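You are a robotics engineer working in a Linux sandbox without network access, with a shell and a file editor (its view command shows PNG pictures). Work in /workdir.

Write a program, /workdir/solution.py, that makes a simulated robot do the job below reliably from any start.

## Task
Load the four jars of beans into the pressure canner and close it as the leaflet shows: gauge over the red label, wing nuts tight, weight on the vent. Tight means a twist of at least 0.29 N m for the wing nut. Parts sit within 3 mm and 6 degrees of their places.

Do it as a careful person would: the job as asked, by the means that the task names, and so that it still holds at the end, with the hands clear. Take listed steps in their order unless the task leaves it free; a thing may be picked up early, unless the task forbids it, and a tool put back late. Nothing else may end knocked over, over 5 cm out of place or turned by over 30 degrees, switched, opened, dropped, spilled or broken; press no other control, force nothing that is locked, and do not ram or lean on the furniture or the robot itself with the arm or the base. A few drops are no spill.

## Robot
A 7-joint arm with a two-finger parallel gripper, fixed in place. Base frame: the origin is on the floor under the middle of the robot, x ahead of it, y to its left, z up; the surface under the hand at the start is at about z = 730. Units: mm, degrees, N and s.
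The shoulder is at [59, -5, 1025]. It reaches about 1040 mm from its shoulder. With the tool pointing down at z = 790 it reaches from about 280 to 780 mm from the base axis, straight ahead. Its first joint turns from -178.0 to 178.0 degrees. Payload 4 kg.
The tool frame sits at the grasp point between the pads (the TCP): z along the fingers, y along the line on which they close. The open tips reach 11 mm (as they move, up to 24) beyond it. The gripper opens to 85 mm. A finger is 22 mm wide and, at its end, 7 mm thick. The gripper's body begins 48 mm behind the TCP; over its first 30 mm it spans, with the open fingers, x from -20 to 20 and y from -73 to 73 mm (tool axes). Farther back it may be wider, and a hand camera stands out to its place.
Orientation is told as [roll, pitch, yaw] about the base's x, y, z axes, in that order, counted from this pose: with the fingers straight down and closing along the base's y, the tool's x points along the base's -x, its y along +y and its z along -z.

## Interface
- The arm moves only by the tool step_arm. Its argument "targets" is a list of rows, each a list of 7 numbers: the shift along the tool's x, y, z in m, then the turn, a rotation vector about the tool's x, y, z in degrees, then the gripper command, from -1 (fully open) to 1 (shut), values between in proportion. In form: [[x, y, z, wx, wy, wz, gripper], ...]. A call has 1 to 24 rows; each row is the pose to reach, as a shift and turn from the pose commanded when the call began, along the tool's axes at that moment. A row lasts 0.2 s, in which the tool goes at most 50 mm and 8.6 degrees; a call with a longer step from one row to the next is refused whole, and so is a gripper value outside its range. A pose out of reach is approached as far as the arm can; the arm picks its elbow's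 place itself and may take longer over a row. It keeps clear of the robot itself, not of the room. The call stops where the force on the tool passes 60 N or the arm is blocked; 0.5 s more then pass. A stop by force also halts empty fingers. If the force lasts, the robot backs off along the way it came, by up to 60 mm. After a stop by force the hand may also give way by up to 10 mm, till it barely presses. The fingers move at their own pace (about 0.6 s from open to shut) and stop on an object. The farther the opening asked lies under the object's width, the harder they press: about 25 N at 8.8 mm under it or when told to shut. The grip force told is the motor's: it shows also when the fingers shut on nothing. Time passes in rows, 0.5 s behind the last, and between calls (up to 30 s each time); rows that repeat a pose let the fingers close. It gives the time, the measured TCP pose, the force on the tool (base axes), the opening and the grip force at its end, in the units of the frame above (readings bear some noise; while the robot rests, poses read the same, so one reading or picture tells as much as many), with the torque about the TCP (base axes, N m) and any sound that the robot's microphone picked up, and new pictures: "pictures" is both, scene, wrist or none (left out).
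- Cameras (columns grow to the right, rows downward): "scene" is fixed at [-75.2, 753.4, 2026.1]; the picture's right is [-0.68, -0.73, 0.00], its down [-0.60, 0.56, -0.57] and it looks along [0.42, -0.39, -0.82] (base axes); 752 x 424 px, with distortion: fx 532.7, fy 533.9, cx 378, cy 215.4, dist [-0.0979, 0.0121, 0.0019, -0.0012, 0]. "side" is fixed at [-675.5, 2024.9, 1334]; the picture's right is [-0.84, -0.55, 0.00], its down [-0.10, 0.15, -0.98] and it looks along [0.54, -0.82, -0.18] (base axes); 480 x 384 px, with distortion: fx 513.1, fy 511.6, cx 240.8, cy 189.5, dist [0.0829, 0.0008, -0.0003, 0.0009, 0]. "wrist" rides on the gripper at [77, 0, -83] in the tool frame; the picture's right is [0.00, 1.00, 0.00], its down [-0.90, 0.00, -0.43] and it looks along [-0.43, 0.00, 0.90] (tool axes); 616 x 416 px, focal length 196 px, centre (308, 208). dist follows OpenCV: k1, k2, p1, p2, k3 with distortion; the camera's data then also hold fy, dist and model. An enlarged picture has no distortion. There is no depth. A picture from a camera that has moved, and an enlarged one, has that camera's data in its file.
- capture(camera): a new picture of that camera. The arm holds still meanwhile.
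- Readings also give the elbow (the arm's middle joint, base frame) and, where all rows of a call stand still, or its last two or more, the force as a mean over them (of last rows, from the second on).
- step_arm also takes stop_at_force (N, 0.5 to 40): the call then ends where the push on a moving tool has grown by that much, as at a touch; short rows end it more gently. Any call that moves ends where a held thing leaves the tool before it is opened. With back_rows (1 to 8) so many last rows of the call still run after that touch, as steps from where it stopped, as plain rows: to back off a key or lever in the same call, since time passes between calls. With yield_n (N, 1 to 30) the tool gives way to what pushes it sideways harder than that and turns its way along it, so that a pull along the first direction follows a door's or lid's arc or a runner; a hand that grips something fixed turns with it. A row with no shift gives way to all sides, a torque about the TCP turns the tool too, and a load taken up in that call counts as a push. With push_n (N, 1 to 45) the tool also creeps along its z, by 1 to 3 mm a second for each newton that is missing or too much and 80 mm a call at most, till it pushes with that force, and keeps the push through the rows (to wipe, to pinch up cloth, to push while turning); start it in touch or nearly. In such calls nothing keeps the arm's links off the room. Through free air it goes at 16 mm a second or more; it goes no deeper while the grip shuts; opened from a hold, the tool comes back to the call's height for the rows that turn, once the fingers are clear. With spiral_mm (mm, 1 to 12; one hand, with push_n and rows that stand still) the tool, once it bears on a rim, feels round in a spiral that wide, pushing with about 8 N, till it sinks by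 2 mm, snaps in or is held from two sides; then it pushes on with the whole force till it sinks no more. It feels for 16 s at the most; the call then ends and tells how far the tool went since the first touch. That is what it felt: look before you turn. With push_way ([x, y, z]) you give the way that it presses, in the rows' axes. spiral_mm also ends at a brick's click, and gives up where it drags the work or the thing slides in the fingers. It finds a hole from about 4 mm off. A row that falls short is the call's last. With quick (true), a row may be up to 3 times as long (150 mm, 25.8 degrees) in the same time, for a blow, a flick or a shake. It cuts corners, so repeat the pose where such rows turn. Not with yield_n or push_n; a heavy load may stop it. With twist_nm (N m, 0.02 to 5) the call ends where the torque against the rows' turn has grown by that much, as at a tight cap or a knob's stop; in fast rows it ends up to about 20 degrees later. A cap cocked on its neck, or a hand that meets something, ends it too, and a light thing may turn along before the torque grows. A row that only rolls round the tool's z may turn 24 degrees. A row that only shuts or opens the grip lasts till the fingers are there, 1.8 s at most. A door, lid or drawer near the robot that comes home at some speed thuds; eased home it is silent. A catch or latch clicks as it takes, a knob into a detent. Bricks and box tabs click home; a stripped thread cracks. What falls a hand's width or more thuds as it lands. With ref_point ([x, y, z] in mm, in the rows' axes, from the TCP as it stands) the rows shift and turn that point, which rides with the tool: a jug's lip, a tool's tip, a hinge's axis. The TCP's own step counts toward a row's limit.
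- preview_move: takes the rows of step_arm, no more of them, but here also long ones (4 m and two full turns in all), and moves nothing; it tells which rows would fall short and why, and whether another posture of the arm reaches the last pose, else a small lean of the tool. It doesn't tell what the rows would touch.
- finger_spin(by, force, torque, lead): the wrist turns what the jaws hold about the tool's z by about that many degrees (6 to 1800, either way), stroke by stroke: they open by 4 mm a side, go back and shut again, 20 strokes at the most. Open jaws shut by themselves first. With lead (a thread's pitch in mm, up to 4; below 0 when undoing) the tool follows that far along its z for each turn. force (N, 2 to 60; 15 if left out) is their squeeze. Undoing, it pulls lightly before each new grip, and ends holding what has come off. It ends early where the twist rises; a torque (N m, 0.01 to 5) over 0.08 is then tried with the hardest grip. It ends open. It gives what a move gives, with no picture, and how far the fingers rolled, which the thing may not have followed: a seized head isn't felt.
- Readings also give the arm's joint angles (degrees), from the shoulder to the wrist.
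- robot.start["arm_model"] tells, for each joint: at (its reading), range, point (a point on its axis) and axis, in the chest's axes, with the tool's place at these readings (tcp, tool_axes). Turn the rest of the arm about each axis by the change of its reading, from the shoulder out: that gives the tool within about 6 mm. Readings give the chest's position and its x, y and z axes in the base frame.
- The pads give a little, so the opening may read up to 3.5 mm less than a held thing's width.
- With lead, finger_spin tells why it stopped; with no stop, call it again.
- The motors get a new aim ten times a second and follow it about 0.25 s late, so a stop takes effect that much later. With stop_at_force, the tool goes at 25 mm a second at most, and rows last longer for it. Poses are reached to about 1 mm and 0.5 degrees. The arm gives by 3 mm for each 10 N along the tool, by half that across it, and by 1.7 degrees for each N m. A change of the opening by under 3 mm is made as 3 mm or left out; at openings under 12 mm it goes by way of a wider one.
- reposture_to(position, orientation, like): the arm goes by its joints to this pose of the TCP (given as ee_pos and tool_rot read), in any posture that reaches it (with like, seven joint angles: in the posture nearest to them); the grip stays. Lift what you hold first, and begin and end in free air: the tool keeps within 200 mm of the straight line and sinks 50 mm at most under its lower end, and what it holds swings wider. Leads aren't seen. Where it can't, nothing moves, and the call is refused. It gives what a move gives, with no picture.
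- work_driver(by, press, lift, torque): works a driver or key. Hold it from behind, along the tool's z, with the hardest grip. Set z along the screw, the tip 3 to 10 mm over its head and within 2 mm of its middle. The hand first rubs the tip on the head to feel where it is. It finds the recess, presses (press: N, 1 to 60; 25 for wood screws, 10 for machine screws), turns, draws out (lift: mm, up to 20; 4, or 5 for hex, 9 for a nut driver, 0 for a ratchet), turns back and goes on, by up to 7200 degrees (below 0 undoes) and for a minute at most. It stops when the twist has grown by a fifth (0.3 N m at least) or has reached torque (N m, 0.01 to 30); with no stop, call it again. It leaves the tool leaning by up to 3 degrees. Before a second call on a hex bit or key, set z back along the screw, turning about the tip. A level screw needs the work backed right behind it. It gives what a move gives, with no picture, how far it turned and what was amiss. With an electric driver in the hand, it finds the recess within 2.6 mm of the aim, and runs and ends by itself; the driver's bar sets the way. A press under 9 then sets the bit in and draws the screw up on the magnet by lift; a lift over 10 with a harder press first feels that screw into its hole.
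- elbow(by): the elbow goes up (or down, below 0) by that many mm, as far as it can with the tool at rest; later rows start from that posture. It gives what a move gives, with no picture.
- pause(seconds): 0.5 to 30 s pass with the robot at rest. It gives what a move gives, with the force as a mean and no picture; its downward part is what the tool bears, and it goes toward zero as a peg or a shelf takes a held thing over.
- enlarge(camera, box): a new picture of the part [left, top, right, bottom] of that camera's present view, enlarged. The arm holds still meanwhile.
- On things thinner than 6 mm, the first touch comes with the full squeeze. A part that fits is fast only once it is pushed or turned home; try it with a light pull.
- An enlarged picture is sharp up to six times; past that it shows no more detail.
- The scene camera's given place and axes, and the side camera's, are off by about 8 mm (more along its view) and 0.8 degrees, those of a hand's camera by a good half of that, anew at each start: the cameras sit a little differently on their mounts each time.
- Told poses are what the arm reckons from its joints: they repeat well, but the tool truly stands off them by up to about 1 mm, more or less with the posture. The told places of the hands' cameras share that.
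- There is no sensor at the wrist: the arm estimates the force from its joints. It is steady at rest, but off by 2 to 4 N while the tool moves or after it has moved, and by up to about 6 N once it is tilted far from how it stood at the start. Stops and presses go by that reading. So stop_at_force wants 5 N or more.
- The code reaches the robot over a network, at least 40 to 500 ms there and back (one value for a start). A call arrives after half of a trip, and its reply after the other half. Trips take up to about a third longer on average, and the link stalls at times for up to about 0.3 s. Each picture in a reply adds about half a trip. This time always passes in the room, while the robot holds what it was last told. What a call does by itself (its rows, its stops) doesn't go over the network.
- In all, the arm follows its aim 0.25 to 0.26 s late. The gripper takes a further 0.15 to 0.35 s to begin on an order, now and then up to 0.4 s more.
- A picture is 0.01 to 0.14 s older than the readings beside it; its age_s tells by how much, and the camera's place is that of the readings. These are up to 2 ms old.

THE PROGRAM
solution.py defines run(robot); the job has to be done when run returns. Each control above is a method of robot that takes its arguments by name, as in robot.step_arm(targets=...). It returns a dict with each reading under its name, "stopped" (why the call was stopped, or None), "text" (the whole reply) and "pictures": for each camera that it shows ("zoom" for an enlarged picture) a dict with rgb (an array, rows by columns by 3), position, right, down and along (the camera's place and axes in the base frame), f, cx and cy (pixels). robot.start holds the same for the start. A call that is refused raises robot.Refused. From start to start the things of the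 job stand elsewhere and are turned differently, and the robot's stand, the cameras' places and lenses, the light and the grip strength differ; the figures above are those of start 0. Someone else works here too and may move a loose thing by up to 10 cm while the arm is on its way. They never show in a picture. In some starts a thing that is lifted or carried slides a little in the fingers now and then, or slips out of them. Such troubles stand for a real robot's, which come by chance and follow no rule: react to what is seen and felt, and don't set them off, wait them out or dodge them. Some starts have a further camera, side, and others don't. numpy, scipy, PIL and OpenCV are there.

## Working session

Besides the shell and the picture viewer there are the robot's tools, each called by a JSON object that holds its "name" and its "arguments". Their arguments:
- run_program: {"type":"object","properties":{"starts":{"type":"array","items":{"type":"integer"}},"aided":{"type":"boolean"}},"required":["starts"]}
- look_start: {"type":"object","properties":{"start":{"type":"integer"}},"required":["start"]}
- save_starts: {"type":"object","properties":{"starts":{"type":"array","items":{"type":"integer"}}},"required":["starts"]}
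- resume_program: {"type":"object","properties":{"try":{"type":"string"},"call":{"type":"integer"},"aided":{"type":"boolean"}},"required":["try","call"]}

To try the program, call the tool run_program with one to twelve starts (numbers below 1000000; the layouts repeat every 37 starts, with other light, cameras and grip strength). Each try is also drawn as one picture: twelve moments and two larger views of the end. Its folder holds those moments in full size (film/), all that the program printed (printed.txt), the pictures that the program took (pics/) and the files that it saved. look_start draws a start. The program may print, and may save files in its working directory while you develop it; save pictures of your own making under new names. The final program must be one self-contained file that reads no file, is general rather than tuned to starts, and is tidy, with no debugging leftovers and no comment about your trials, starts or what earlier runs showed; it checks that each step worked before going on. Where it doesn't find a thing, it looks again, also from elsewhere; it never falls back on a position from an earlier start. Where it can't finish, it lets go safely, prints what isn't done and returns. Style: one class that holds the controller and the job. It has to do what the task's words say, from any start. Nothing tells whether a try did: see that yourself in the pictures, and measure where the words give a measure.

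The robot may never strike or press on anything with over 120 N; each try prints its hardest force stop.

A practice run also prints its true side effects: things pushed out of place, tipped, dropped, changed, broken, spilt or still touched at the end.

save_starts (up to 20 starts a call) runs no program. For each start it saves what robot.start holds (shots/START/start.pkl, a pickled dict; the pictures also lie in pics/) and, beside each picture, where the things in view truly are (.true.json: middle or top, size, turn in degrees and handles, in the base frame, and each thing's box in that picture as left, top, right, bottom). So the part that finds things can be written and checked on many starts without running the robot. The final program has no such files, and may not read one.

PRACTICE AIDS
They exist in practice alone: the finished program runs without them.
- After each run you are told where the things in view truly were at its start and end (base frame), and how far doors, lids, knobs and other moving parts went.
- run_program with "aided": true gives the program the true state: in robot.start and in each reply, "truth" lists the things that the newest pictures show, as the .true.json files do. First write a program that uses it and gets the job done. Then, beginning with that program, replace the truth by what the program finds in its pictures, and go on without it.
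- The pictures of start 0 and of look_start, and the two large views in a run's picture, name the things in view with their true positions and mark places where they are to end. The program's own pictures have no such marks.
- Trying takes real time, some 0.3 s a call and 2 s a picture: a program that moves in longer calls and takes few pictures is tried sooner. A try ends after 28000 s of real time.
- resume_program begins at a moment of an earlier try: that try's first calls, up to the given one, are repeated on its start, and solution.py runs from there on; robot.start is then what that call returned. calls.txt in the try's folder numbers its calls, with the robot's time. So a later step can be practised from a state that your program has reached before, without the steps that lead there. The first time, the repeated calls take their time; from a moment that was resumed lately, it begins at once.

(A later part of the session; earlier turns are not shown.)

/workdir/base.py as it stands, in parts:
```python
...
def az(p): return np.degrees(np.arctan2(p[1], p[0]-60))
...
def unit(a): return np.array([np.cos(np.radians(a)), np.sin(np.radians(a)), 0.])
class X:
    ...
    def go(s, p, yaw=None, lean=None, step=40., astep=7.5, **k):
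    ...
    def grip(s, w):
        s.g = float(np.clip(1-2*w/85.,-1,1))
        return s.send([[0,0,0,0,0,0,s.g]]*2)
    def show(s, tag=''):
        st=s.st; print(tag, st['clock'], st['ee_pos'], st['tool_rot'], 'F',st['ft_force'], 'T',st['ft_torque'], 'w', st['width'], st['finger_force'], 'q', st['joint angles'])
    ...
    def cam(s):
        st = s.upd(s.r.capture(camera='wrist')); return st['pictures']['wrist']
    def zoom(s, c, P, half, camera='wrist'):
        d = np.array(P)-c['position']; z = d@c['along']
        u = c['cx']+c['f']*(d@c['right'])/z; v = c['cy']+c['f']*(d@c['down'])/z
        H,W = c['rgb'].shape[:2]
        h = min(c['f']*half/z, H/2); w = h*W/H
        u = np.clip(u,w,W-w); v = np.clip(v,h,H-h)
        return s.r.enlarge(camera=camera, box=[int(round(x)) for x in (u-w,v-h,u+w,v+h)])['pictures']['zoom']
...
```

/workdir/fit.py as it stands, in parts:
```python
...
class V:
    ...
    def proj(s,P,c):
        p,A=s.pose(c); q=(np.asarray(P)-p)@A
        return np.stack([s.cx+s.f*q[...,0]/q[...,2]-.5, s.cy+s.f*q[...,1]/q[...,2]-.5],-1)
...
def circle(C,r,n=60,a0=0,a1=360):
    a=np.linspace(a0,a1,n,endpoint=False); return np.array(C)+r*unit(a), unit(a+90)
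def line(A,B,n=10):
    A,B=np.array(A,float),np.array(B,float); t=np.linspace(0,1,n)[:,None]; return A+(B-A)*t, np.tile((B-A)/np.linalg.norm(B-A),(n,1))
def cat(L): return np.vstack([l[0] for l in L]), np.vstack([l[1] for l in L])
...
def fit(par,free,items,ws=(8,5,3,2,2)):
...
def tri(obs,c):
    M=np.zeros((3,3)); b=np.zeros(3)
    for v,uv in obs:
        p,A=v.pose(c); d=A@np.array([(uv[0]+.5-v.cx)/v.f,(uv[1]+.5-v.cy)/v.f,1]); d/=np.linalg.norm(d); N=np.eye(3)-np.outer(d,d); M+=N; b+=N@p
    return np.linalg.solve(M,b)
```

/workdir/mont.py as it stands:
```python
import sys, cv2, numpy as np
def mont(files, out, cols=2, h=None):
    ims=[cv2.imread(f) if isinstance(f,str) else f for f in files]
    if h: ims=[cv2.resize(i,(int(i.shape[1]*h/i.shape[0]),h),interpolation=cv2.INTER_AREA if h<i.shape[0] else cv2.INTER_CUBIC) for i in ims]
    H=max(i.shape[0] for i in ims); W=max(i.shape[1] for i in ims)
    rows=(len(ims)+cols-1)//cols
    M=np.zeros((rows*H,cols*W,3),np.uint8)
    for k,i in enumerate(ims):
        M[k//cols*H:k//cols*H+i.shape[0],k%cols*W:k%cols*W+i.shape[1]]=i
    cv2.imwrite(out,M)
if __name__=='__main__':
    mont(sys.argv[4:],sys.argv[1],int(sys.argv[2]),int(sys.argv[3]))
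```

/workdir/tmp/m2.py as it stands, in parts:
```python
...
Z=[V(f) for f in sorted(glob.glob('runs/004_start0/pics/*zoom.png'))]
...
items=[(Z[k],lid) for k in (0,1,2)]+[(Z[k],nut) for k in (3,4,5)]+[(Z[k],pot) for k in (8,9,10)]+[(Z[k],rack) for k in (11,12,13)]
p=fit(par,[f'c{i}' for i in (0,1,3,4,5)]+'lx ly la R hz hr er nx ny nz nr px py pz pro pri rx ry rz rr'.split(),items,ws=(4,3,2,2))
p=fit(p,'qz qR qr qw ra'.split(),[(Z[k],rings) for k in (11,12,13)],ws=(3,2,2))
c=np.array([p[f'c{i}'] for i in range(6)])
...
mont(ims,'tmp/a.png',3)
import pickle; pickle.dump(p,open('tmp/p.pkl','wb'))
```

View /workdir/tmp/a.png

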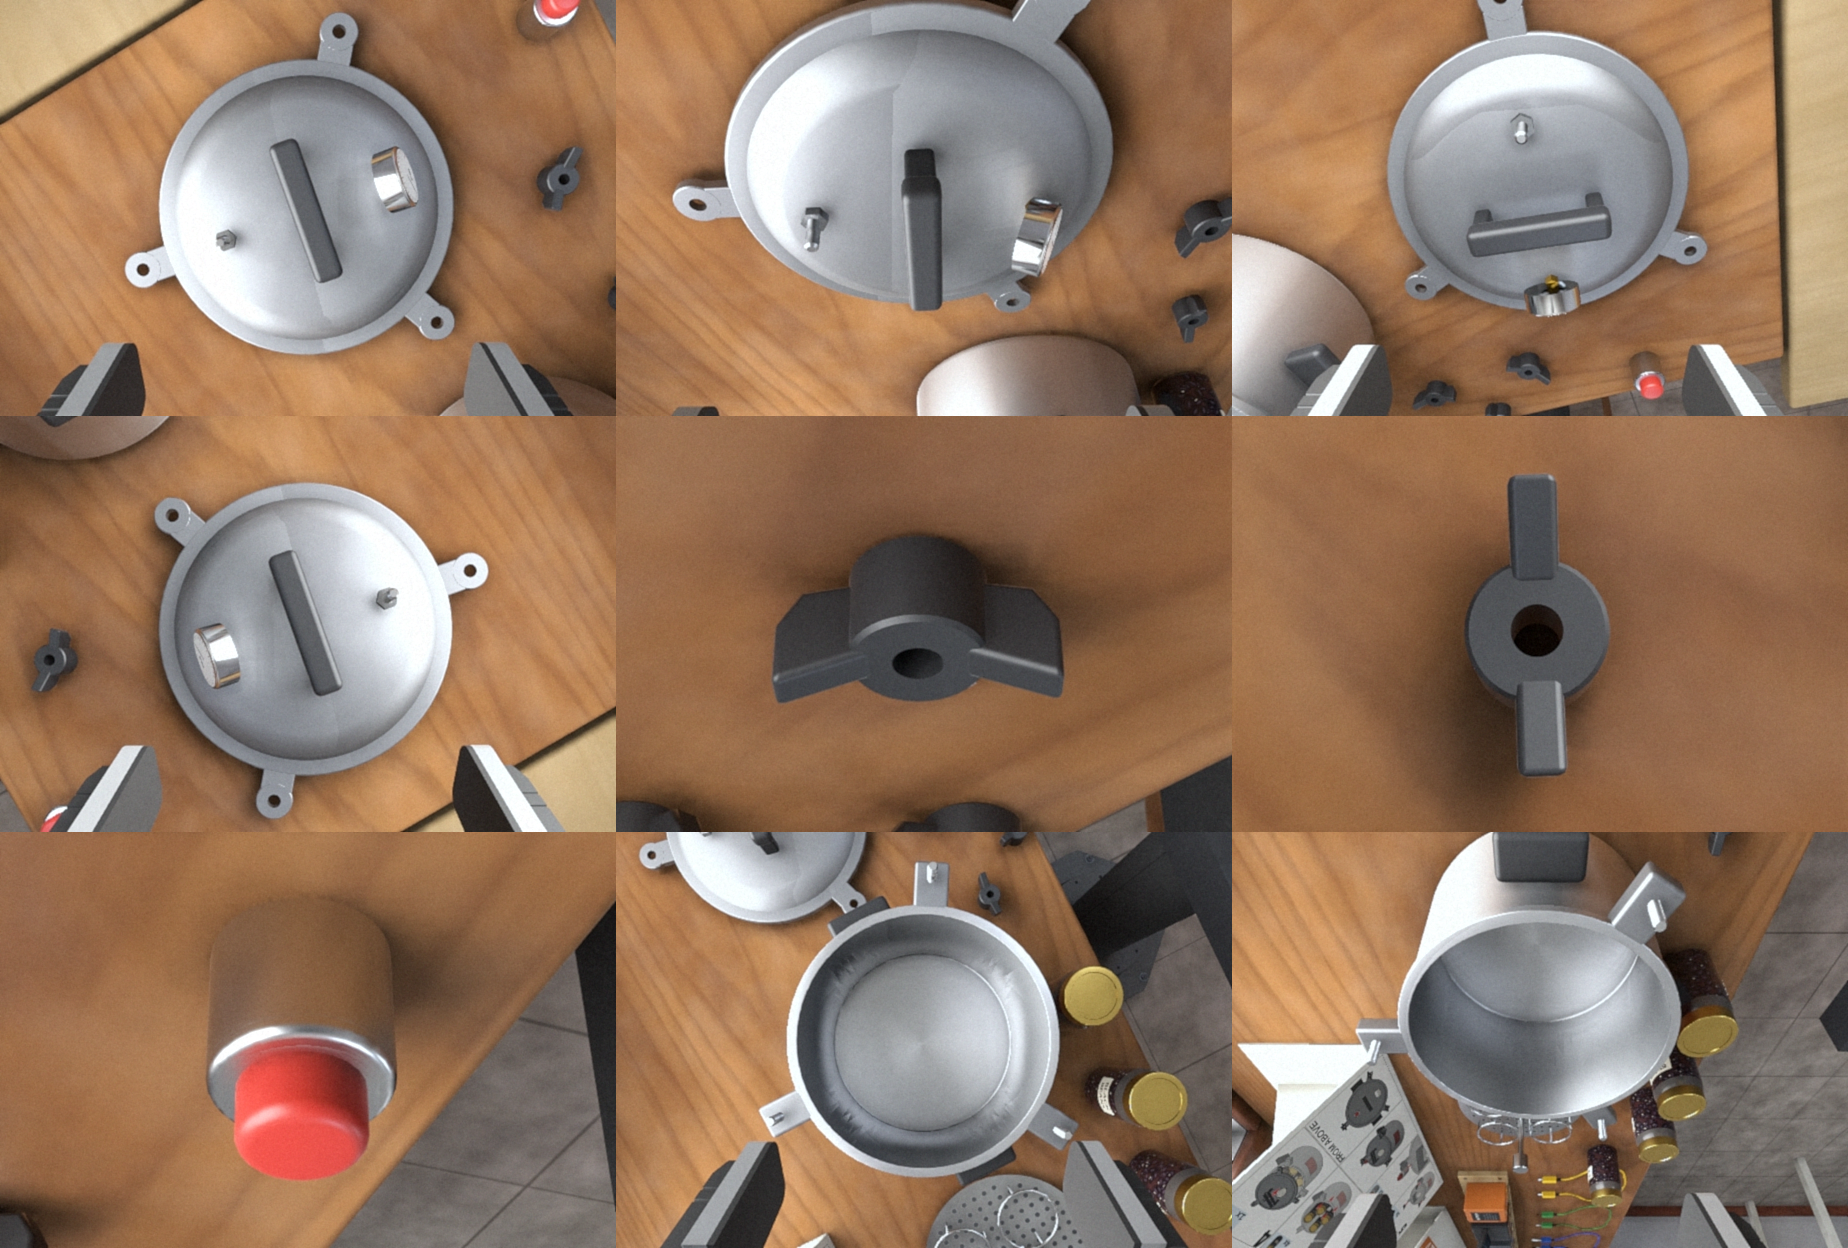

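View /workdir/tmp/b.png

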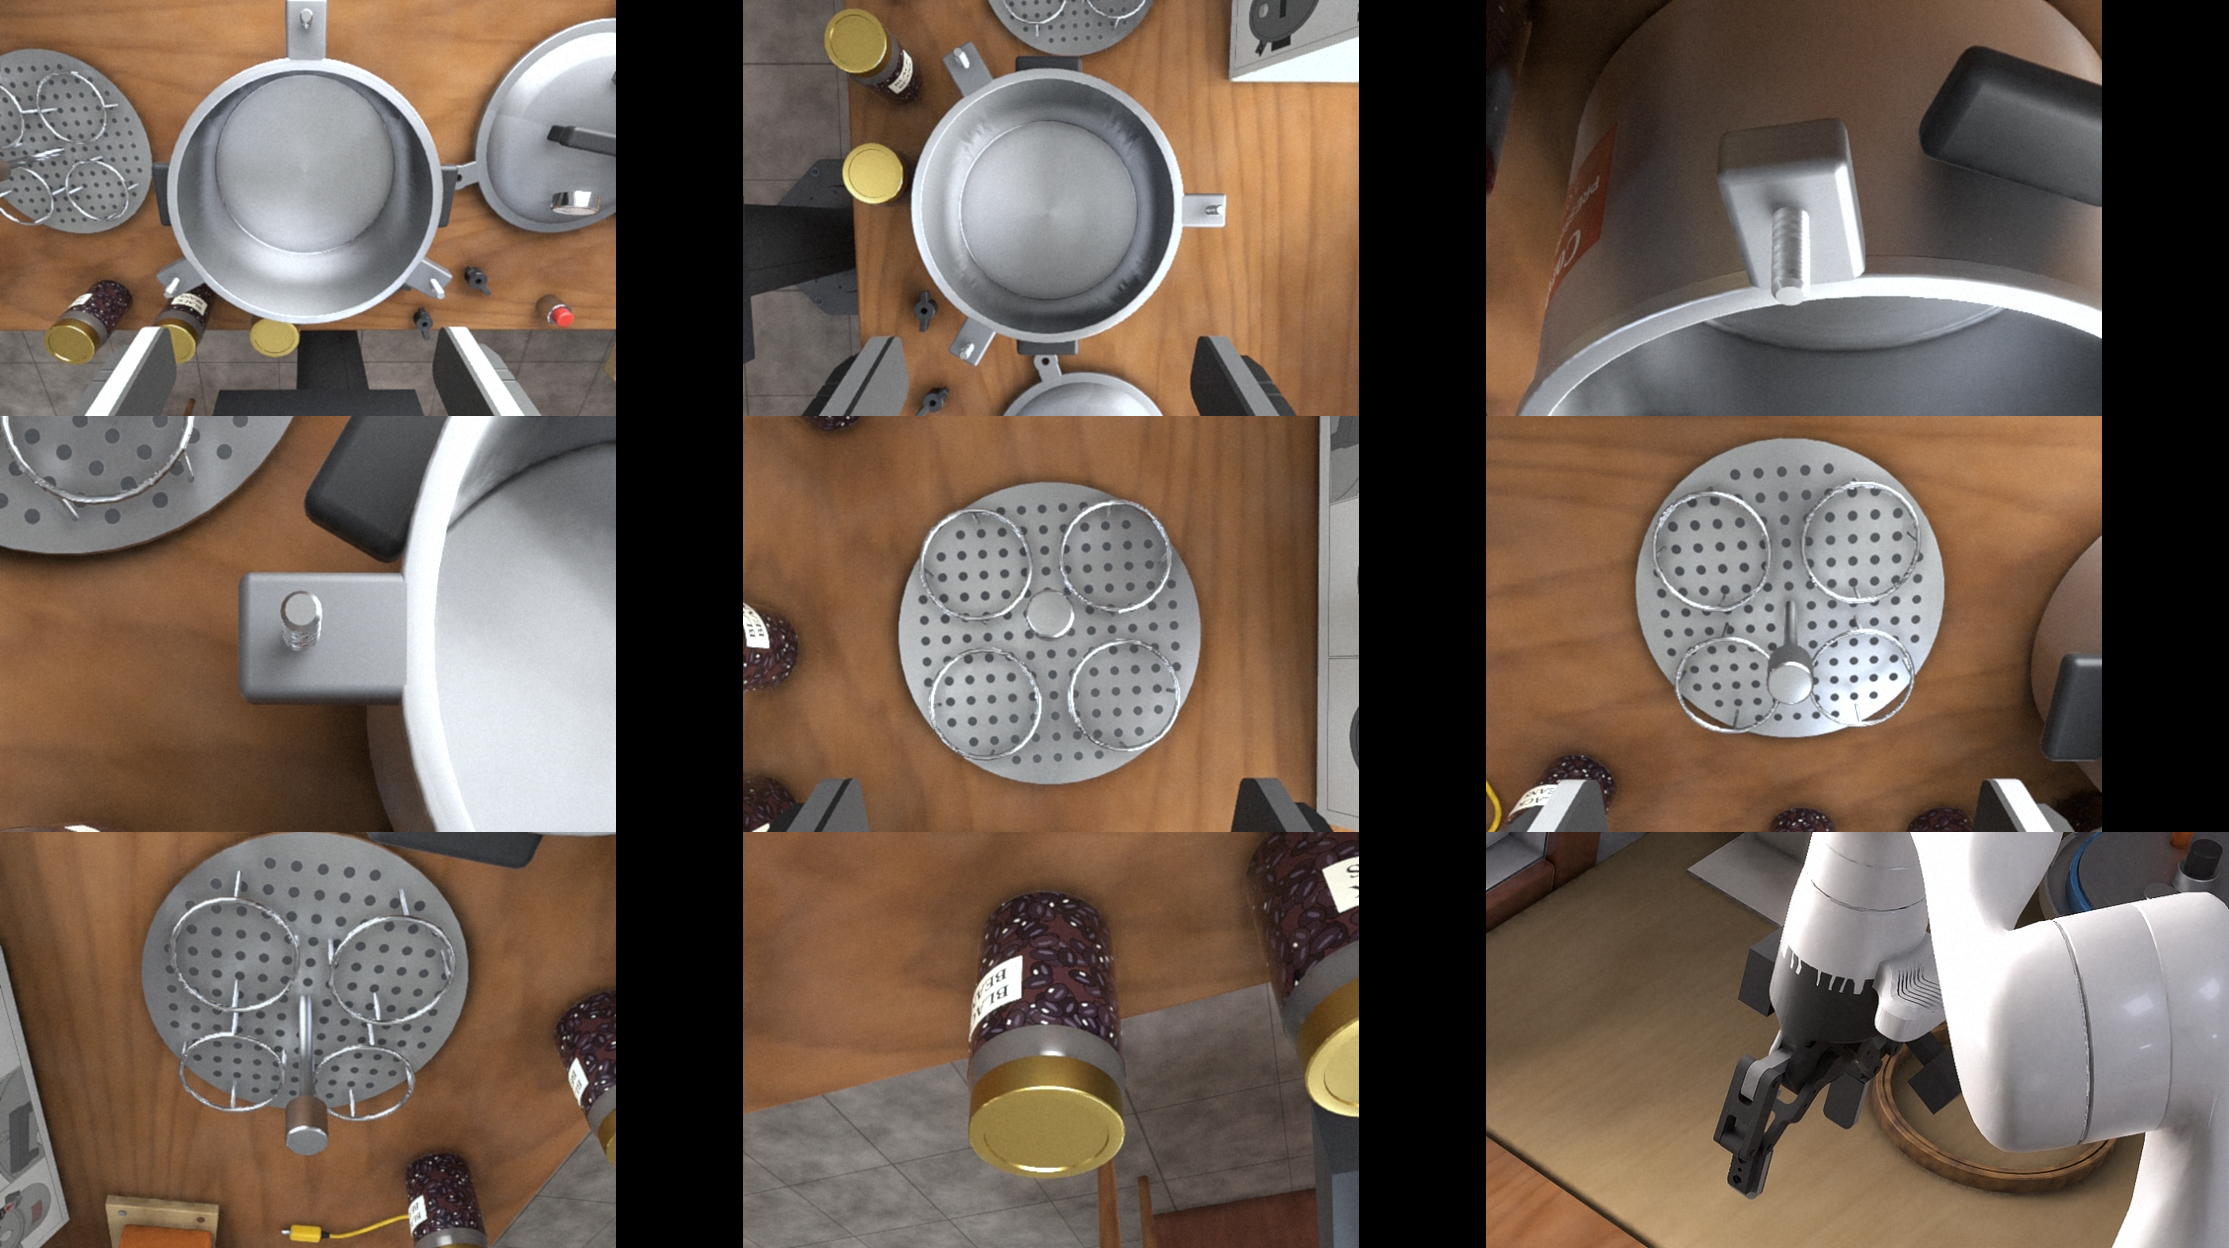

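```bash
cd /workdir; cat > tmp/m3.py <<'E'
import sys; sys.path.insert(0,'.')
exec(open('tmp/m2.py').read().split('items=')[0])
Y=[V(f) for f in sorted(glob.glob('runs/005_start0/pics/*zoom.png'))]
items=[(v,lid) for v in Z[0:3]+Y[2:6]]+[(v,nut) for v in Z[3:6]+Y[6:8]]+[(v,pot) for v in Z[8:11]+Y[9:13]]+[(v,rack) for v in Z[11:14]+Y[15:18]]
p=fit(par,[f'c{i}' for i in range(6)]+'lx ly la nx ny px py rx ry'.split(),items,ws=(12,8,6,4))
p=fit(p,[f'c{i}' for i in range(6)]+'lx ly la R hz hr er nx ny nz nr px py pz pro pri rx ry rz rr'.split(),items,ws=(4,3,2,2))
p=fit(p,'qz qR qr qw ra'.split(),[(v,rings) for v in Z[11:14]+Y[15:18]],ws=(3,2,2))
def lidrim(p,v): return cat([circle([p['lx'],p['ly'],p['lz']],p['lr'],100),circle([p['lx'],p['ly'],p['lz']],p['li'],100)])
p.update(li=101)
p=fit(p,'lz lr li'.split(),[(v,lidrim) for v in Z[0:3]+Y[2:6]],ws=(6,3,2,2))
c=np.array([p[f'c{i}'] for i in range(6)])
def o(k,x,y): 
    kk=k-8 if k>=8 else k
    return (Z[k],(x-616*(kk%3),y-416*(kk//3)))
def a(k,x,y): return (Y[k+2],(x-616*(k%3),y-416*(k//3)))
def b(k,x,y): return (Y[k+11],(x-743*(k%3),y-416*(k//3)))
L=np.array([p['lx'],p['ly'],730]); Pp=np.array([p['px'],p['py'],730]);N=np.array([p['nx'],p['ny'],730]);Rk=np.array([p['rx'],p['ry'],730])
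from scipy.spatial.transform import Rotation as Rot
def loc(P,O,a): return Rot.from_euler('z',-a,degrees=True).apply(P-O)
for n,ob in {'vent':[o(0,243,245),o(1,906,153),o(2,1608,216),a(1,810,246),a(3,393,593)],'ventfoot':[a(1,815,216),a(3,387,599),o(0,246,229)],'hend':[a(0,285,144),a(1,922,192),a(3,329,693)],'hend2':[a(0,331,278),a(1,927,307),a(3,282,553)],
 'gauge':[a(0,405,176),a(1,1052,237),a(3,205,658)],
 'gtop':[a(0,398,177),a(1,1040,238),a(3,213,657)]}.items(): print(n,loc(tri(ob,c),L,p['la']))
for n,ob in {'knob':[o(11,307,677),o(12,921,676),b(4,1050,613),b(5,1790,680),b(6,307,1138)]}.items(): print(n,loc(tri(ob,c),Rk,0))
for n,ob in {'studtop':[b(2,1790,294),b(3,300,608)],'studfoot':[b(2,1791,214),b(3,300,637)],'lugc1':[b(2,1726,172),b(3,245,699)],'lugc2':[b(2,1843,165),b(3,245,577)]}.items(): print(n,loc(tri(ob,c),Pp,120))
for n,ob in {'wing':[a(4,777,690),a(5,1541,771)],'wing2':[a(4,1060,685),a(5,1533,478)],'root':[a(4,866,662),a(5,1540,686)]}.items(): print(n,loc(tri(ob,c),N,42))
print('wt',tri([o(6,305,1140),o(7,912,1137),a(6,301,1145)],c))
def vplane(v,O,a,w,z0,z1,res):
    X,Zz=np.meshgrid(np.arange(-w,w,res),np.arange(z1,z0,-res)); P=O+X[...,None]*unit(a)+Zz[...,None]*np.array([0,0,1.])
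    uv=v.proj(P,c).astype(np.float32); im=cv2.remap(v.bgr,uv[...,0],uv[...,1],cv2.INTER_CUBIC)
    for z in range(int(np.ceil(z0/10)*10),int(z1),10): y=int((z1-z)/res); cv2.line(im,(0,y),(im.shape[1],y),(0,255,0),1); cv2.putText(im,str(z),(0,y-2),0,.4,(0,255,255))
    for x in range(-int(w//10*10),int(w),10): u=int((x+w)/res); cv2.line(im,(u,0),(u,im.shape[0]),(0,255,0),1)
    return im
ims=[vplane(Y[6],N,42,30,-10,40,.1),vplane(Y[8],np.array([375.2,-272.8,730]),-250+90,30,-5,55,.1),vplane(Y[17],Rk,-260+90,30,80,140,.1),vplane(Y[18],np.array([388,329,730]),-200+90,60,0,120,.2),vplane(Z[1],L,p['la']+90,60,0,100,.2),vplane(Y[13],Pp+133.4*unit(120),20,30,120,180,.1)]
mont(ims,'tmp/a.png',3)
import pickle; pickle.dump(p,open('tmp/p.pkl','wb'))
E
python3 tmp/m3.py
```

```text
med res 0.8993608011386787 2658
{'c0': -0.18, 'c1': -1.91, 'c2': -1.62, 'c3': 0.15, 'c4': 0.32, 'c5': -0.13, 'lx': 599.7, 'ly': -235.25, 'la': -10.38, 'nx': 421.62, 'ny': -159.19, 'px': 558.97, 'py': 65.71, 'rx': 584.69, 'ry': 339.83}
med res 0.2085385224037221 2640
{'c0': 0.02, 'c1': -1.67, 'c2': -1.47, 'c3': 0.14, 'c4': 0.27, 'c5': 0.04, 'lx': 599.82, 'ly': -235.27, 'la': -10.53, 'R': 132.93, 'hz': 744.75, 'hr': 4.75, 'er': 13.49, 'nx': 421.64, 'ny': -159.45, 'nz': 747.85, 'nr': 4.28, 'px': 559.32, 'py': 65.55, 'pz': 874.07, 'pro': 112.0, 'pri': 103.85, 'rx': 585.09, 'ry': 339.52, 'rz': 737.48, 'rr': 100.12}
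med res 0.7193650849074573 1329
{'qz': 767.17, 'qR': 59.93, 'qr': 32.65, 'qw': 0.4, 'ra': -41.29}
med res 0.2650806562767262 1287
{'lz': 744.39, 'lr': 111.28, 'li': 99.97}
vent [62.43  0.84 51.78]
ventfoot [62.2  -0.3  30.22]
hend [ -0.99 -46.42  63.81]
hend2 [-0.16 46.53 64.95]
gauge [-70.59   0.39  54.42]
gtop [-64.79  -0.65  55.76]
knob [  0.55  -0.36 121.49]
studtop [133.16  -0.58 165.96]
studfoot [133.04  -0.17 143.02]
lugc1 [145.06  12.4  140.03]
lugc2 [145.15 -13.32 142.87]
wing [-0.63 -3.62 27.35]
wing2 [-3.28 -6.65 38.52]
root [-0.14 -0.33 16.6 ]
wt [ 375.38 -272.66  768.89]
```

View /workdir/tmp/a.png

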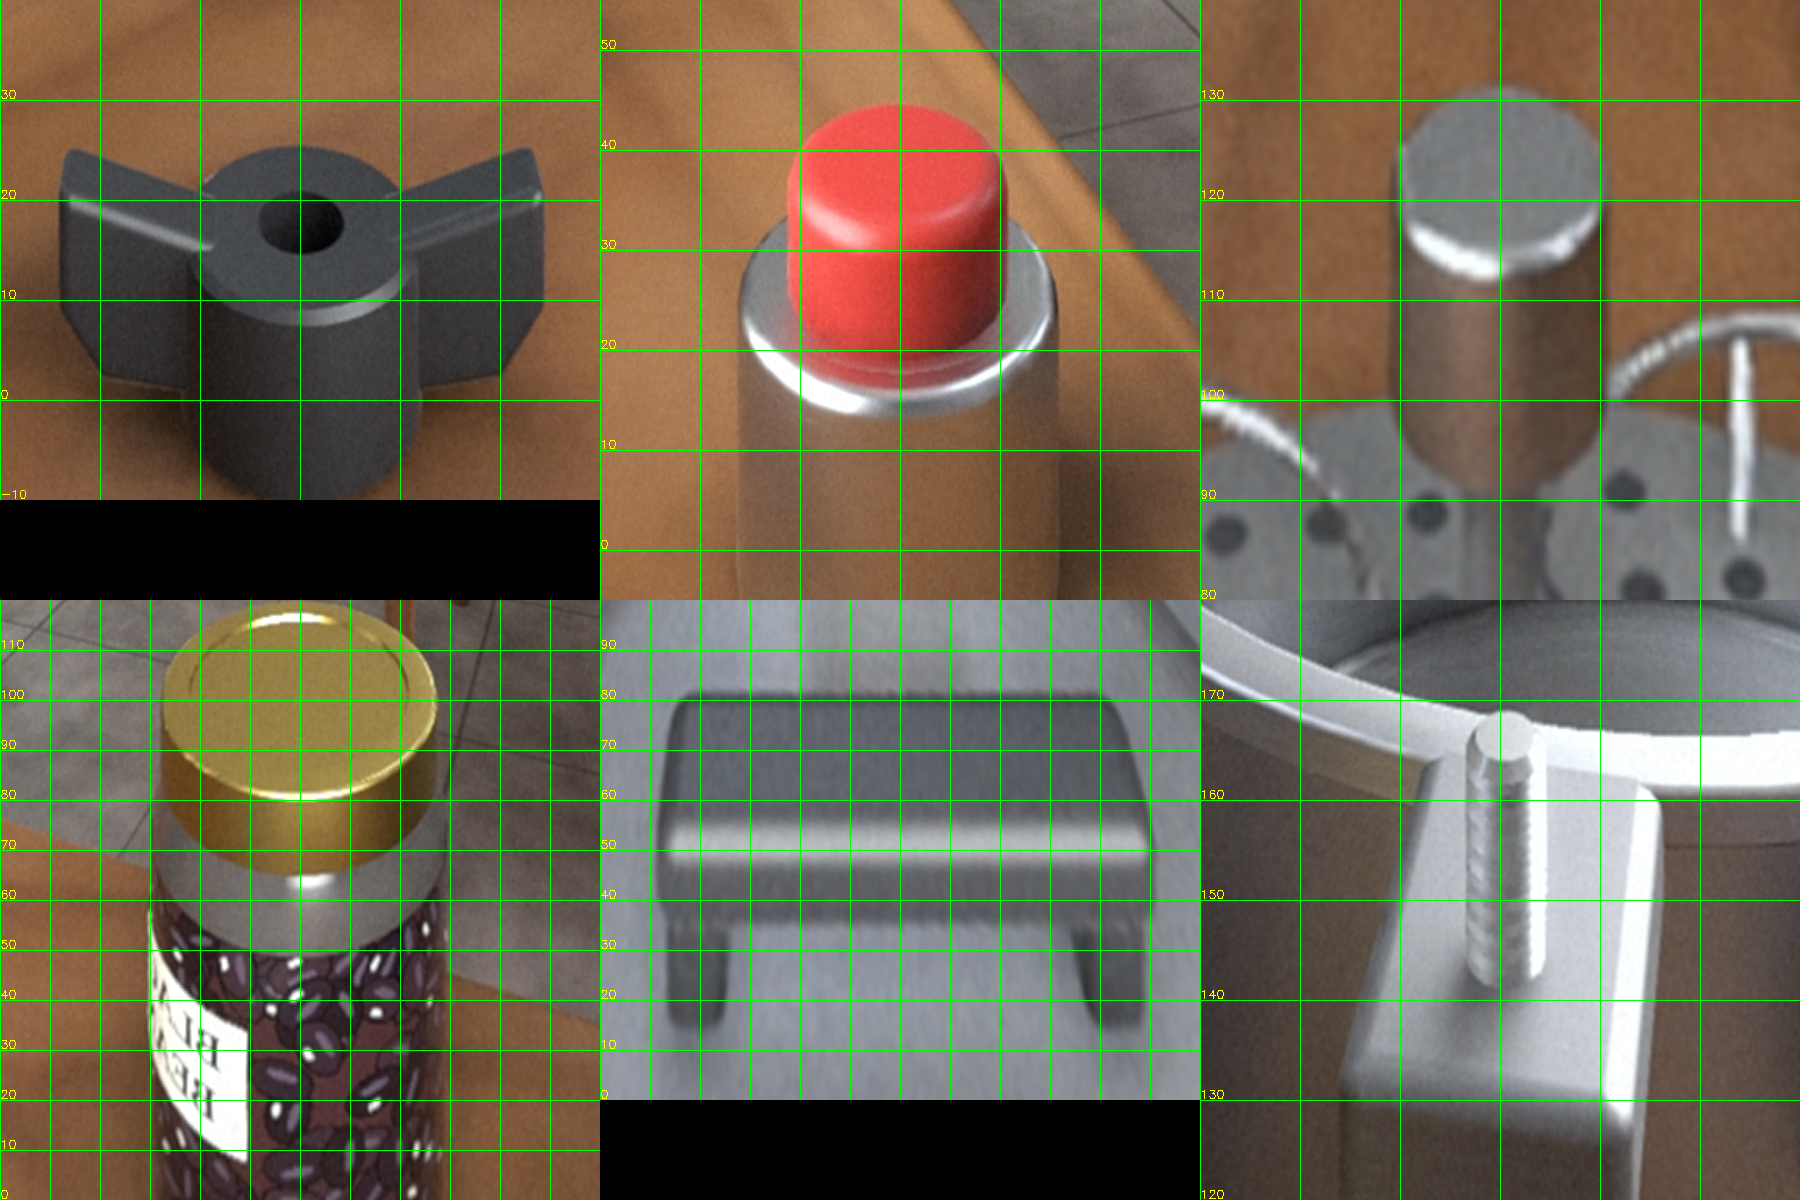

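```bash
cd /workdir
cat >> base.py <<'E'
    def fine(s, p, yaw=None, lean=None, n=2, **k):
        s.go(p,yaw,lean,**k)
        for i in range(n): s.go(p,yaw,lean)
    def down(s, d, f=6, step=4.):
        return s.go(s.p-[0,0,d], step=step, stop_at_force=f)
E
cat > exp.py <<'E'
def run(robot):
    x = X(robot)
    pot=np.array([559.3,65.55,0]); lid=np.array([599.8,-235.3,0]); rack=np.array([585.1,339.5,0]); Z=lambda z:np.array([0,0,z]); O=[0,0,0]
    x.go([480,-100,1060],yaw=-280)
    x.go(rack+Z(1050),yaw=-270+3.7); x.grip(50)
    x.go(rack+Z(900),lean=O); x.show('a')
    for i in range(3): x.go(rack+Z(900),-270+3.7,O); x.show('corr')
    x.fine(rack+Z(848),-270+3.7,O); x.show(); x.cam(); x.grip(0); x.show('grip'); x.cam()
    x.go(rack+Z(1035),step=25); x.show('lifted'); x.cam()
    x.fine(pot+Z(1035),-270.2,O,step=25); x.show(); x.cam()
    x.go(pot+Z(870),step=20); x.show(); x.down(30); x.show('down'); x.cam(); x.grip(50); x.go(pot+Z(1020)); x.cam()
    jars=[(399,99),(388,215),(388,329),(437,503)]
    for k,(j,a,y) in enumerate(zip(jars,[45,-45,135,-135],[-135,-225,-225,-135])):
        J=np.r_[j,0]; x.grip(80)
        x.go(J+Z(1020),-180+az(J),O); x.go(J+Z(900)); x.fine(J+Z(826),-180+az(J),O); x.cam(); x.grip(0); x.show('jar')
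        x.go(J+Z(1010),step=25); x.show('lifted')
        S=pot+60*unit(a); x.fine(S+Z(1010),y,O,step=25); x.cam()
        x.fine(S+Z(885),y,O,step=20); x.cam(); x.down(60); x.show('down'); x.cam(); x.grip(64); x.show(); x.go(S+Z(1020)); x.cam()
    x.grip(50)
    x.go(lid+Z(1020),-280.5,O); x.fine(lid+Z(797),-280.5,O); x.cam(); x.grip(0); x.show('lid'); x.cam()
    x.go(lid+Z(980),step=20); x.show('lifted'); x.cam()
    x.fine(pot+Z(980),-270.2,O,step=20); x.show(); x.cam()
    x.down(60,8); x.show('down'); x.cam()
E
cat base.py exp.py > solution.py
```

```text
(no output)
```

{"name": "run_program", "arguments": {"starts": [0], "aided": true}}

```text
start 0: the program ran to its end; ended at 181 s after 129 calls; force stops 0; side effects: cn lid is still touched; picture: runs/006_start0/film.png
truly, at the start (base frame, mm): canner pot middle [577.0, 65.0, 813.0], turned -90.0 degrees; jar rack middle [585.0, 339.0, 792.0], turned -86.0 degrees; bean jar middle [437.0, 503.0, 782.0], turned 96.0 degrees; bean jar middle [399.0, 99.0, 782.0], turned -88.0 degrees; bean jar middle [388.0, 329.0, 782.0], turned 128.0 degrees; bean jar middle [388.0, 215.0, 782.0], turned 66.0 degrees; canner lid middle [616.0, -240.0, 768.0], turned -101.0 degrees; vent weight middle [375.0, -274.0, 750.0], turned -52.0 degrees; wing nut middle [414.0, -49.0, 742.0], turned 86.0 degrees; wing nut middle [353.0, -100.0, 742.0], turned -166.0 degrees; wing nut middle [421.0, -160.0, 742.0], turned 42.0 degrees
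truly, at the end (base frame, mm): canner pot middle [577.0, 65.0, 813.0], turned -90.0 degrees; jar rack middle [560.0, 65.0, 798.0], turned -91.0 degrees; bean jar middle [371.0, 474.0, 782.0], turned 97.0 degrees; bean jar middle [601.0, 107.0, 796.0], turned -60.0 degrees; bean jar middle [517.0, 108.0, 796.0], turned 37.0 degrees; bean jar middle [603.0, 23.0, 796.0], turned -13.0 degrees; canner lid middle [577.0, 64.0, 906.0], turned -90.0 degrees; vent weight middle [375.0, -274.0, 750.0], turned -52.0 degrees; wing nut middle [414.0, -49.0, 742.0], turned 86.0 degrees; wing nut middle [353.0, -100.0, 742.0], turned -166.0 degrees; wing nut middle [421.0, -160.0, 742.0], turned 42.0 degrees
 as was asked; the commanded pose now lies on the row's line, as far along as the tool got
down 90.0 [602.2, 23.1, 840.6] [0.0, 0.1, 135.1] F [0.1, -1.0, -0.2] T [0.12, 0.05, 0.11] w 57.2 25.4 q [3.5, 42.9, 2.1, 82.7, -1.6, 54.4, -46.0]
 91.5 [602.2, 23.2, 840.7] [0.0, 0.1, 135.1] F [0.0, -0.9, 1.8] T [0.1, 0.15, 0.08] w 64.3 0.1 q [3.5, 42.9, 2.1, 82.7, -1.6, 54.4, -46.0]
jar 105.0 [388.5, 328.9, 826.2] [0.1, 0.1, -135.0] F [-0.4, 0.3, 1.0] T [0.2, 0.22, -0.02] w 57.6 24.8 q [32.3, 38.1, -19.3, 99.9, 16.9, 44.8, -14.8]
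lifted 107.3 [387.7, 329.0, 1009.2] [0.2, 0.1, -134.9] F [-1.4, -0.4, -2.7] T [0.02, 0.0, 0.15] w 57.6 24.7 q [29.8, 24.9, -23.2, 83.8, 10.1, 73.3, -8.9]
  STOP stopped in row 14: the force on the tool changed by as much as was asked; the commanded pose now lies on the row's line, as far along as the tool got
down 120.2 [516.8, 107.4, 840.0] [-0.2, -0.4, 135.3] F [-0.4, 0.2, -1.0] T [-0.05, 0.11, 0.19] w 57.6 24.7 q [13.7, 35.3, 1.3, 98.7, -1.7, 46.0, -56.1]
 121.9 [516.9, 107.5, 840.1] [-0.2, -0.4, 135.3] F [-0.4, 0.0, 1.8] T [-0.03, 0.05, 0.14] w 64.0 0.1 q [13.7, 35.3, 1.4, 98.7, -1.7, 46.1, -56.1]
jar 135.6 [437.4, 503.0, 825.9] [0.3, -0.3, -126.9] F [-1.6, -0.9, 1.1] T [0.15, -0.05, 0.12] w 0.0 20.5 q [45.2, 56.6, -18.8, 59.1, 17.3, 67.0, -9.8]
lifted 137.8 [436.9, 502.5, 1010.3] [0.2, -0.2, -126.9] F [-0.1, -1.3, 1.6] T [0.15, 0.22, 0.09] w 0.0 20.3 q [47.4, 49.9, -19.1, 37.9, 14.7, 94.0, -5.9]
down 152.3 [516.8, 23.9, 824.4] [0.3, -0.2, -134.8] F [-0.9, -1.0, 0.9] T [0.33, -0.16, 0.13] w 0.0 20.3 q [-6.0, 36.7, -13.6, 101.6, 12.4, 43.0, 31.1]
 154.2 [516.8, 24.0, 824.6] [0.3, -0.1, -134.8] F [-0.9, -1.0, 1.0] T [0.33, -0.14, 0.12] w 64.3 0.0 q [-6.0, 36.7, -13.6, 101.6, 12.4, 43.0, 31.1]
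lid 167.9 [599.4, -234.6, 796.6] [0.1, -0.1, 79.5] F [0.2, -0.4, 2.5] T [0.29, 0.11, 0.05] w 19.6 24.9 q [-15.8, 52.2, 15.4, 73.4, -14.7, 56.5, -66.8]
lifted 170.9 [599.0, -235.8, 979.4] [0.2, -0.1, 79.5] F [0.3, -0.9, -6.7] T [0.07, 0.04, 0.16] w 19.6 24.9 q [-15.7, 41.9, 18.0, 58.1, -12.1, 81.8, -69.4]
 176.8 [559.4, 65.8, 980.5] [-0.2, 0.1, 89.9] F [-0.8, -1.3, -7.1] T [0.16, -0.03, -0.02] w 19.6 24.7 q [16.3, 29.3, 14.4, 80.2, -7.3, 71.2, -91.4]
  STOP stopped in row 14: the force on the tool changed by as much as was asked; the commanded pose now lies on the row's line, as far along as the tool got
down 180.5 [559.4, 66.0, 934.6] [-0.1, 0.0, 89.8] F [0.1, -1.9, -5.5] T [0.5, -0.02, 0.07] w 19.6 25.1 q [16.1, 31.8, 14.0, 84.9, -8.2, 64.1, -90.7]
```

```bash
cd /workdir; head -22 runs/006_start0/printed.txt | cut -c1-190; f=(runs/006_start0/pics/*wrist.png); echo ${#f[@]}; tail -5 runs/006_start0/calls.txt; python3 mont.py tmp/a.png 3 416 ${f[2]} ${f[4]} ${f[6]} ${f[7]} ${f[9]} ${f[20]} ${f[22]} ${f[-3]} ${f[-1]}
```

```text
a 9.2 [585.8, 340.3, 900.9] [0.1, 0.0, 93.4] F [0.4, 0.0, 0.6] T [-0.01, 0.13, 0.3] w 50.4 0.0 q [34.2, 50.2, 3.5, 55.1, -2.9, 74.8, -117.8]
corr 10.1 [585.2, 339.1, 899.4] [0.1, 0.0, 93.3] F [-0.1, 0.2, -0.3] T [-0.02, 0.01, 0.23] w 50.0 0.0 q [34.2, 50.1, 3.6, 55.7, -2.9, 74.4, -117.8]
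corr 10.9 [585.3, 339.0, 899.7] [-0.3, -0.4, 93.8] F [-0.1, 0.3, 0.4] T [-0.04, 0.13, 0.26] w 50.4 0.1 q [34.1, 49.7, 3.4, 56.6, -2.9, 73.4, -117.3]
corr 11.8 [584.7, 339.5, 900.1] [-0.2, 0.4, 93.8] F [0.3, -0.8, 0.4] T [0.23, 0.06, 0.23] w 50.0 0.0 q [34.6, 49.9, 3.7, 55.9, -2.5, 74.2, -117.7]
 14.6 [584.8, 338.8, 847.4] [-0.1, -0.3, 93.8] F [0.0, 0.5, 0.8] T [0.07, -0.12, -0.12] w 50.4 0.0 q [34.2, 52.6, 3.5, 60.6, -3.2, 66.7, -117.0]
grip 16.4 [584.9, 338.9, 847.7] [-0.1, -0.3, 93.8] F [-0.1, 0.5, 0.6] T [0.14, -0.18, -0.06] w 21.6 24.9 q [34.2, 52.6, 3.5, 60.5, -3.2, 66.8, -117.0]
lifted 18.9 [584.3, 340.4, 1034.9] [-0.1, -0.2, 93.8] F [0.5, -1.2, -0.6] T [0.3, 0.16, 0.11] w 21.6 25.1 q [34.2, 47.7, 4.9, 35.6, -3.8, 96.6, -117.6]
 24.1 [559.2, 65.1, 1034.2] [0.2, 0.0, 89.7] F [1.3, -0.7, -1.9] T [0.15, 0.23, 0.04] w 21.6 25.1 q [11.1, 27.5, 6.5, 72.6, -3.1, 80.3, -95.1]
 26.8 [559.3, 65.1, 869.6] [0.2, -0.1, 89.7] F [0.4, -1.1, -1.5] T [0.07, 0.03, 0.06] w 21.6 24.2 q [10.3, 36.4, 4.8, 89.6, -3.6, 54.4, -94.6]
  STOP stopped in row 7: the force on the tool changed by as much as was asked; the commanded pose now lies on the row's line, as far along as the tool got
down 28.9 [560.6, 65.3, 854.2] [0.2, 0.0, 89.7] F [1.1, -1.2, -1.7] T [0.22, 0.13, 0.18] w 21.6 24.4 q [10.3, 37.8, 4.9, 90.4, -3.9, 52.2, -94.3]
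jar 46.1 [399.2, 98.7, 825.5] [-0.3, -0.1, -163.6] F [0.0, -0.6, 0.7] T [0.21, -0.07, 0.09] w 57.2 24.8 q [6.0, 27.3, -13.0, 121.2, 10.5, 32.7, -10.1]
lifted 48.5 [398.1, 99.4, 1010.3] [-0.3, -0.1, -163.6] F [0.5, -1.5, -2.3] T [0.25, 0.15, 0.0] w 57.2 25.1 q [1.7, 9.4, -16.6, 103.6, 2.6, 67.6, -2.7]
  STOP stopped in row 13: the force on the tool changed by as much as was asked; the commanded pose now lies on the row's line, as far along as the tool got
down 60.5 [601.3, 108.0, 839.7] [0.1, 0.2, -135.0] F [-1.0, -1.3, -0.7] T [0.18, -0.24, 0.04] w 56.8 24.5 q [2.4, 45.3, -15.8, 80.2, 13.4, 56.2, 23.8]
 62.6 [601.4, 108.0, 839.7] [0.1, 0.1, -135.0] F [-1.0, -1.3, 1.6] T [0.18, -0.22, 0.05] w 64.3 0.1 q [2.4, 45.3, -15.8, 80.1, 13.4, 56.3, 23.9]
jar 75.1 [388.3, 214.5, 826.5] [-0.2, 0.1, -146.7] F [0.4, -0.5, 2.3] T [0.08, 0.13, 0.1] w 57.2 24.8 q [21.6, 30.8, -15.6, 114.2, 13.0, 36.6, -12.3]
lifted 77.4 [387.3, 215.2, 1009.7] [-0.2, 0.0, -146.7] F [0.8, -1.0, -2.8] T [0.21, 0.29, 0.02] w 57.2 24.3 q [17.4, 14.8, -19.8, 97.2, 5.1, 68.8, -5.2]
  STOP stopped in row 14: the force on the tool changed by as much as was asked; the commanded pose now lies on the row's line, as far along as the tool got
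down 90.0 [602.2, 23.1, 840.6] [0.0, 0.1, 135.1] F [0.1, -1.0, -0.2] T [0.12, 0.05, 0.11] w 57.2 25.4 q [3.5, 42.9, 2.1, 82.7, -1.6, 54.4, -46.0]
 91.5 [602.2, 23.2, 840.7] [0.0, 0.1, 135.1] F [0.0, -0.9, 1.8] T [0.1, 0.15, 0.08] w 64.3 0.1 q [3.5, 42.9, 2.1, 82.7, -1.6, 54.4, -46.0]
jar 105.0 [388.5, 328.9, 826.2] [0.1, 0.1, -135.0] F [-0.4, 0.3, 1.0] T [0.2, 0.22, -0.02] w 57.6 24.8 q [32.3, 38.1, -19.3, 99.9, 16.9, 44.8, -14.8]
32
125 175.9 s step_arm
126 176.8 s step_arm
127 176.9 s capture
128 180.5 s step_arm
129 180.7 s capture
```

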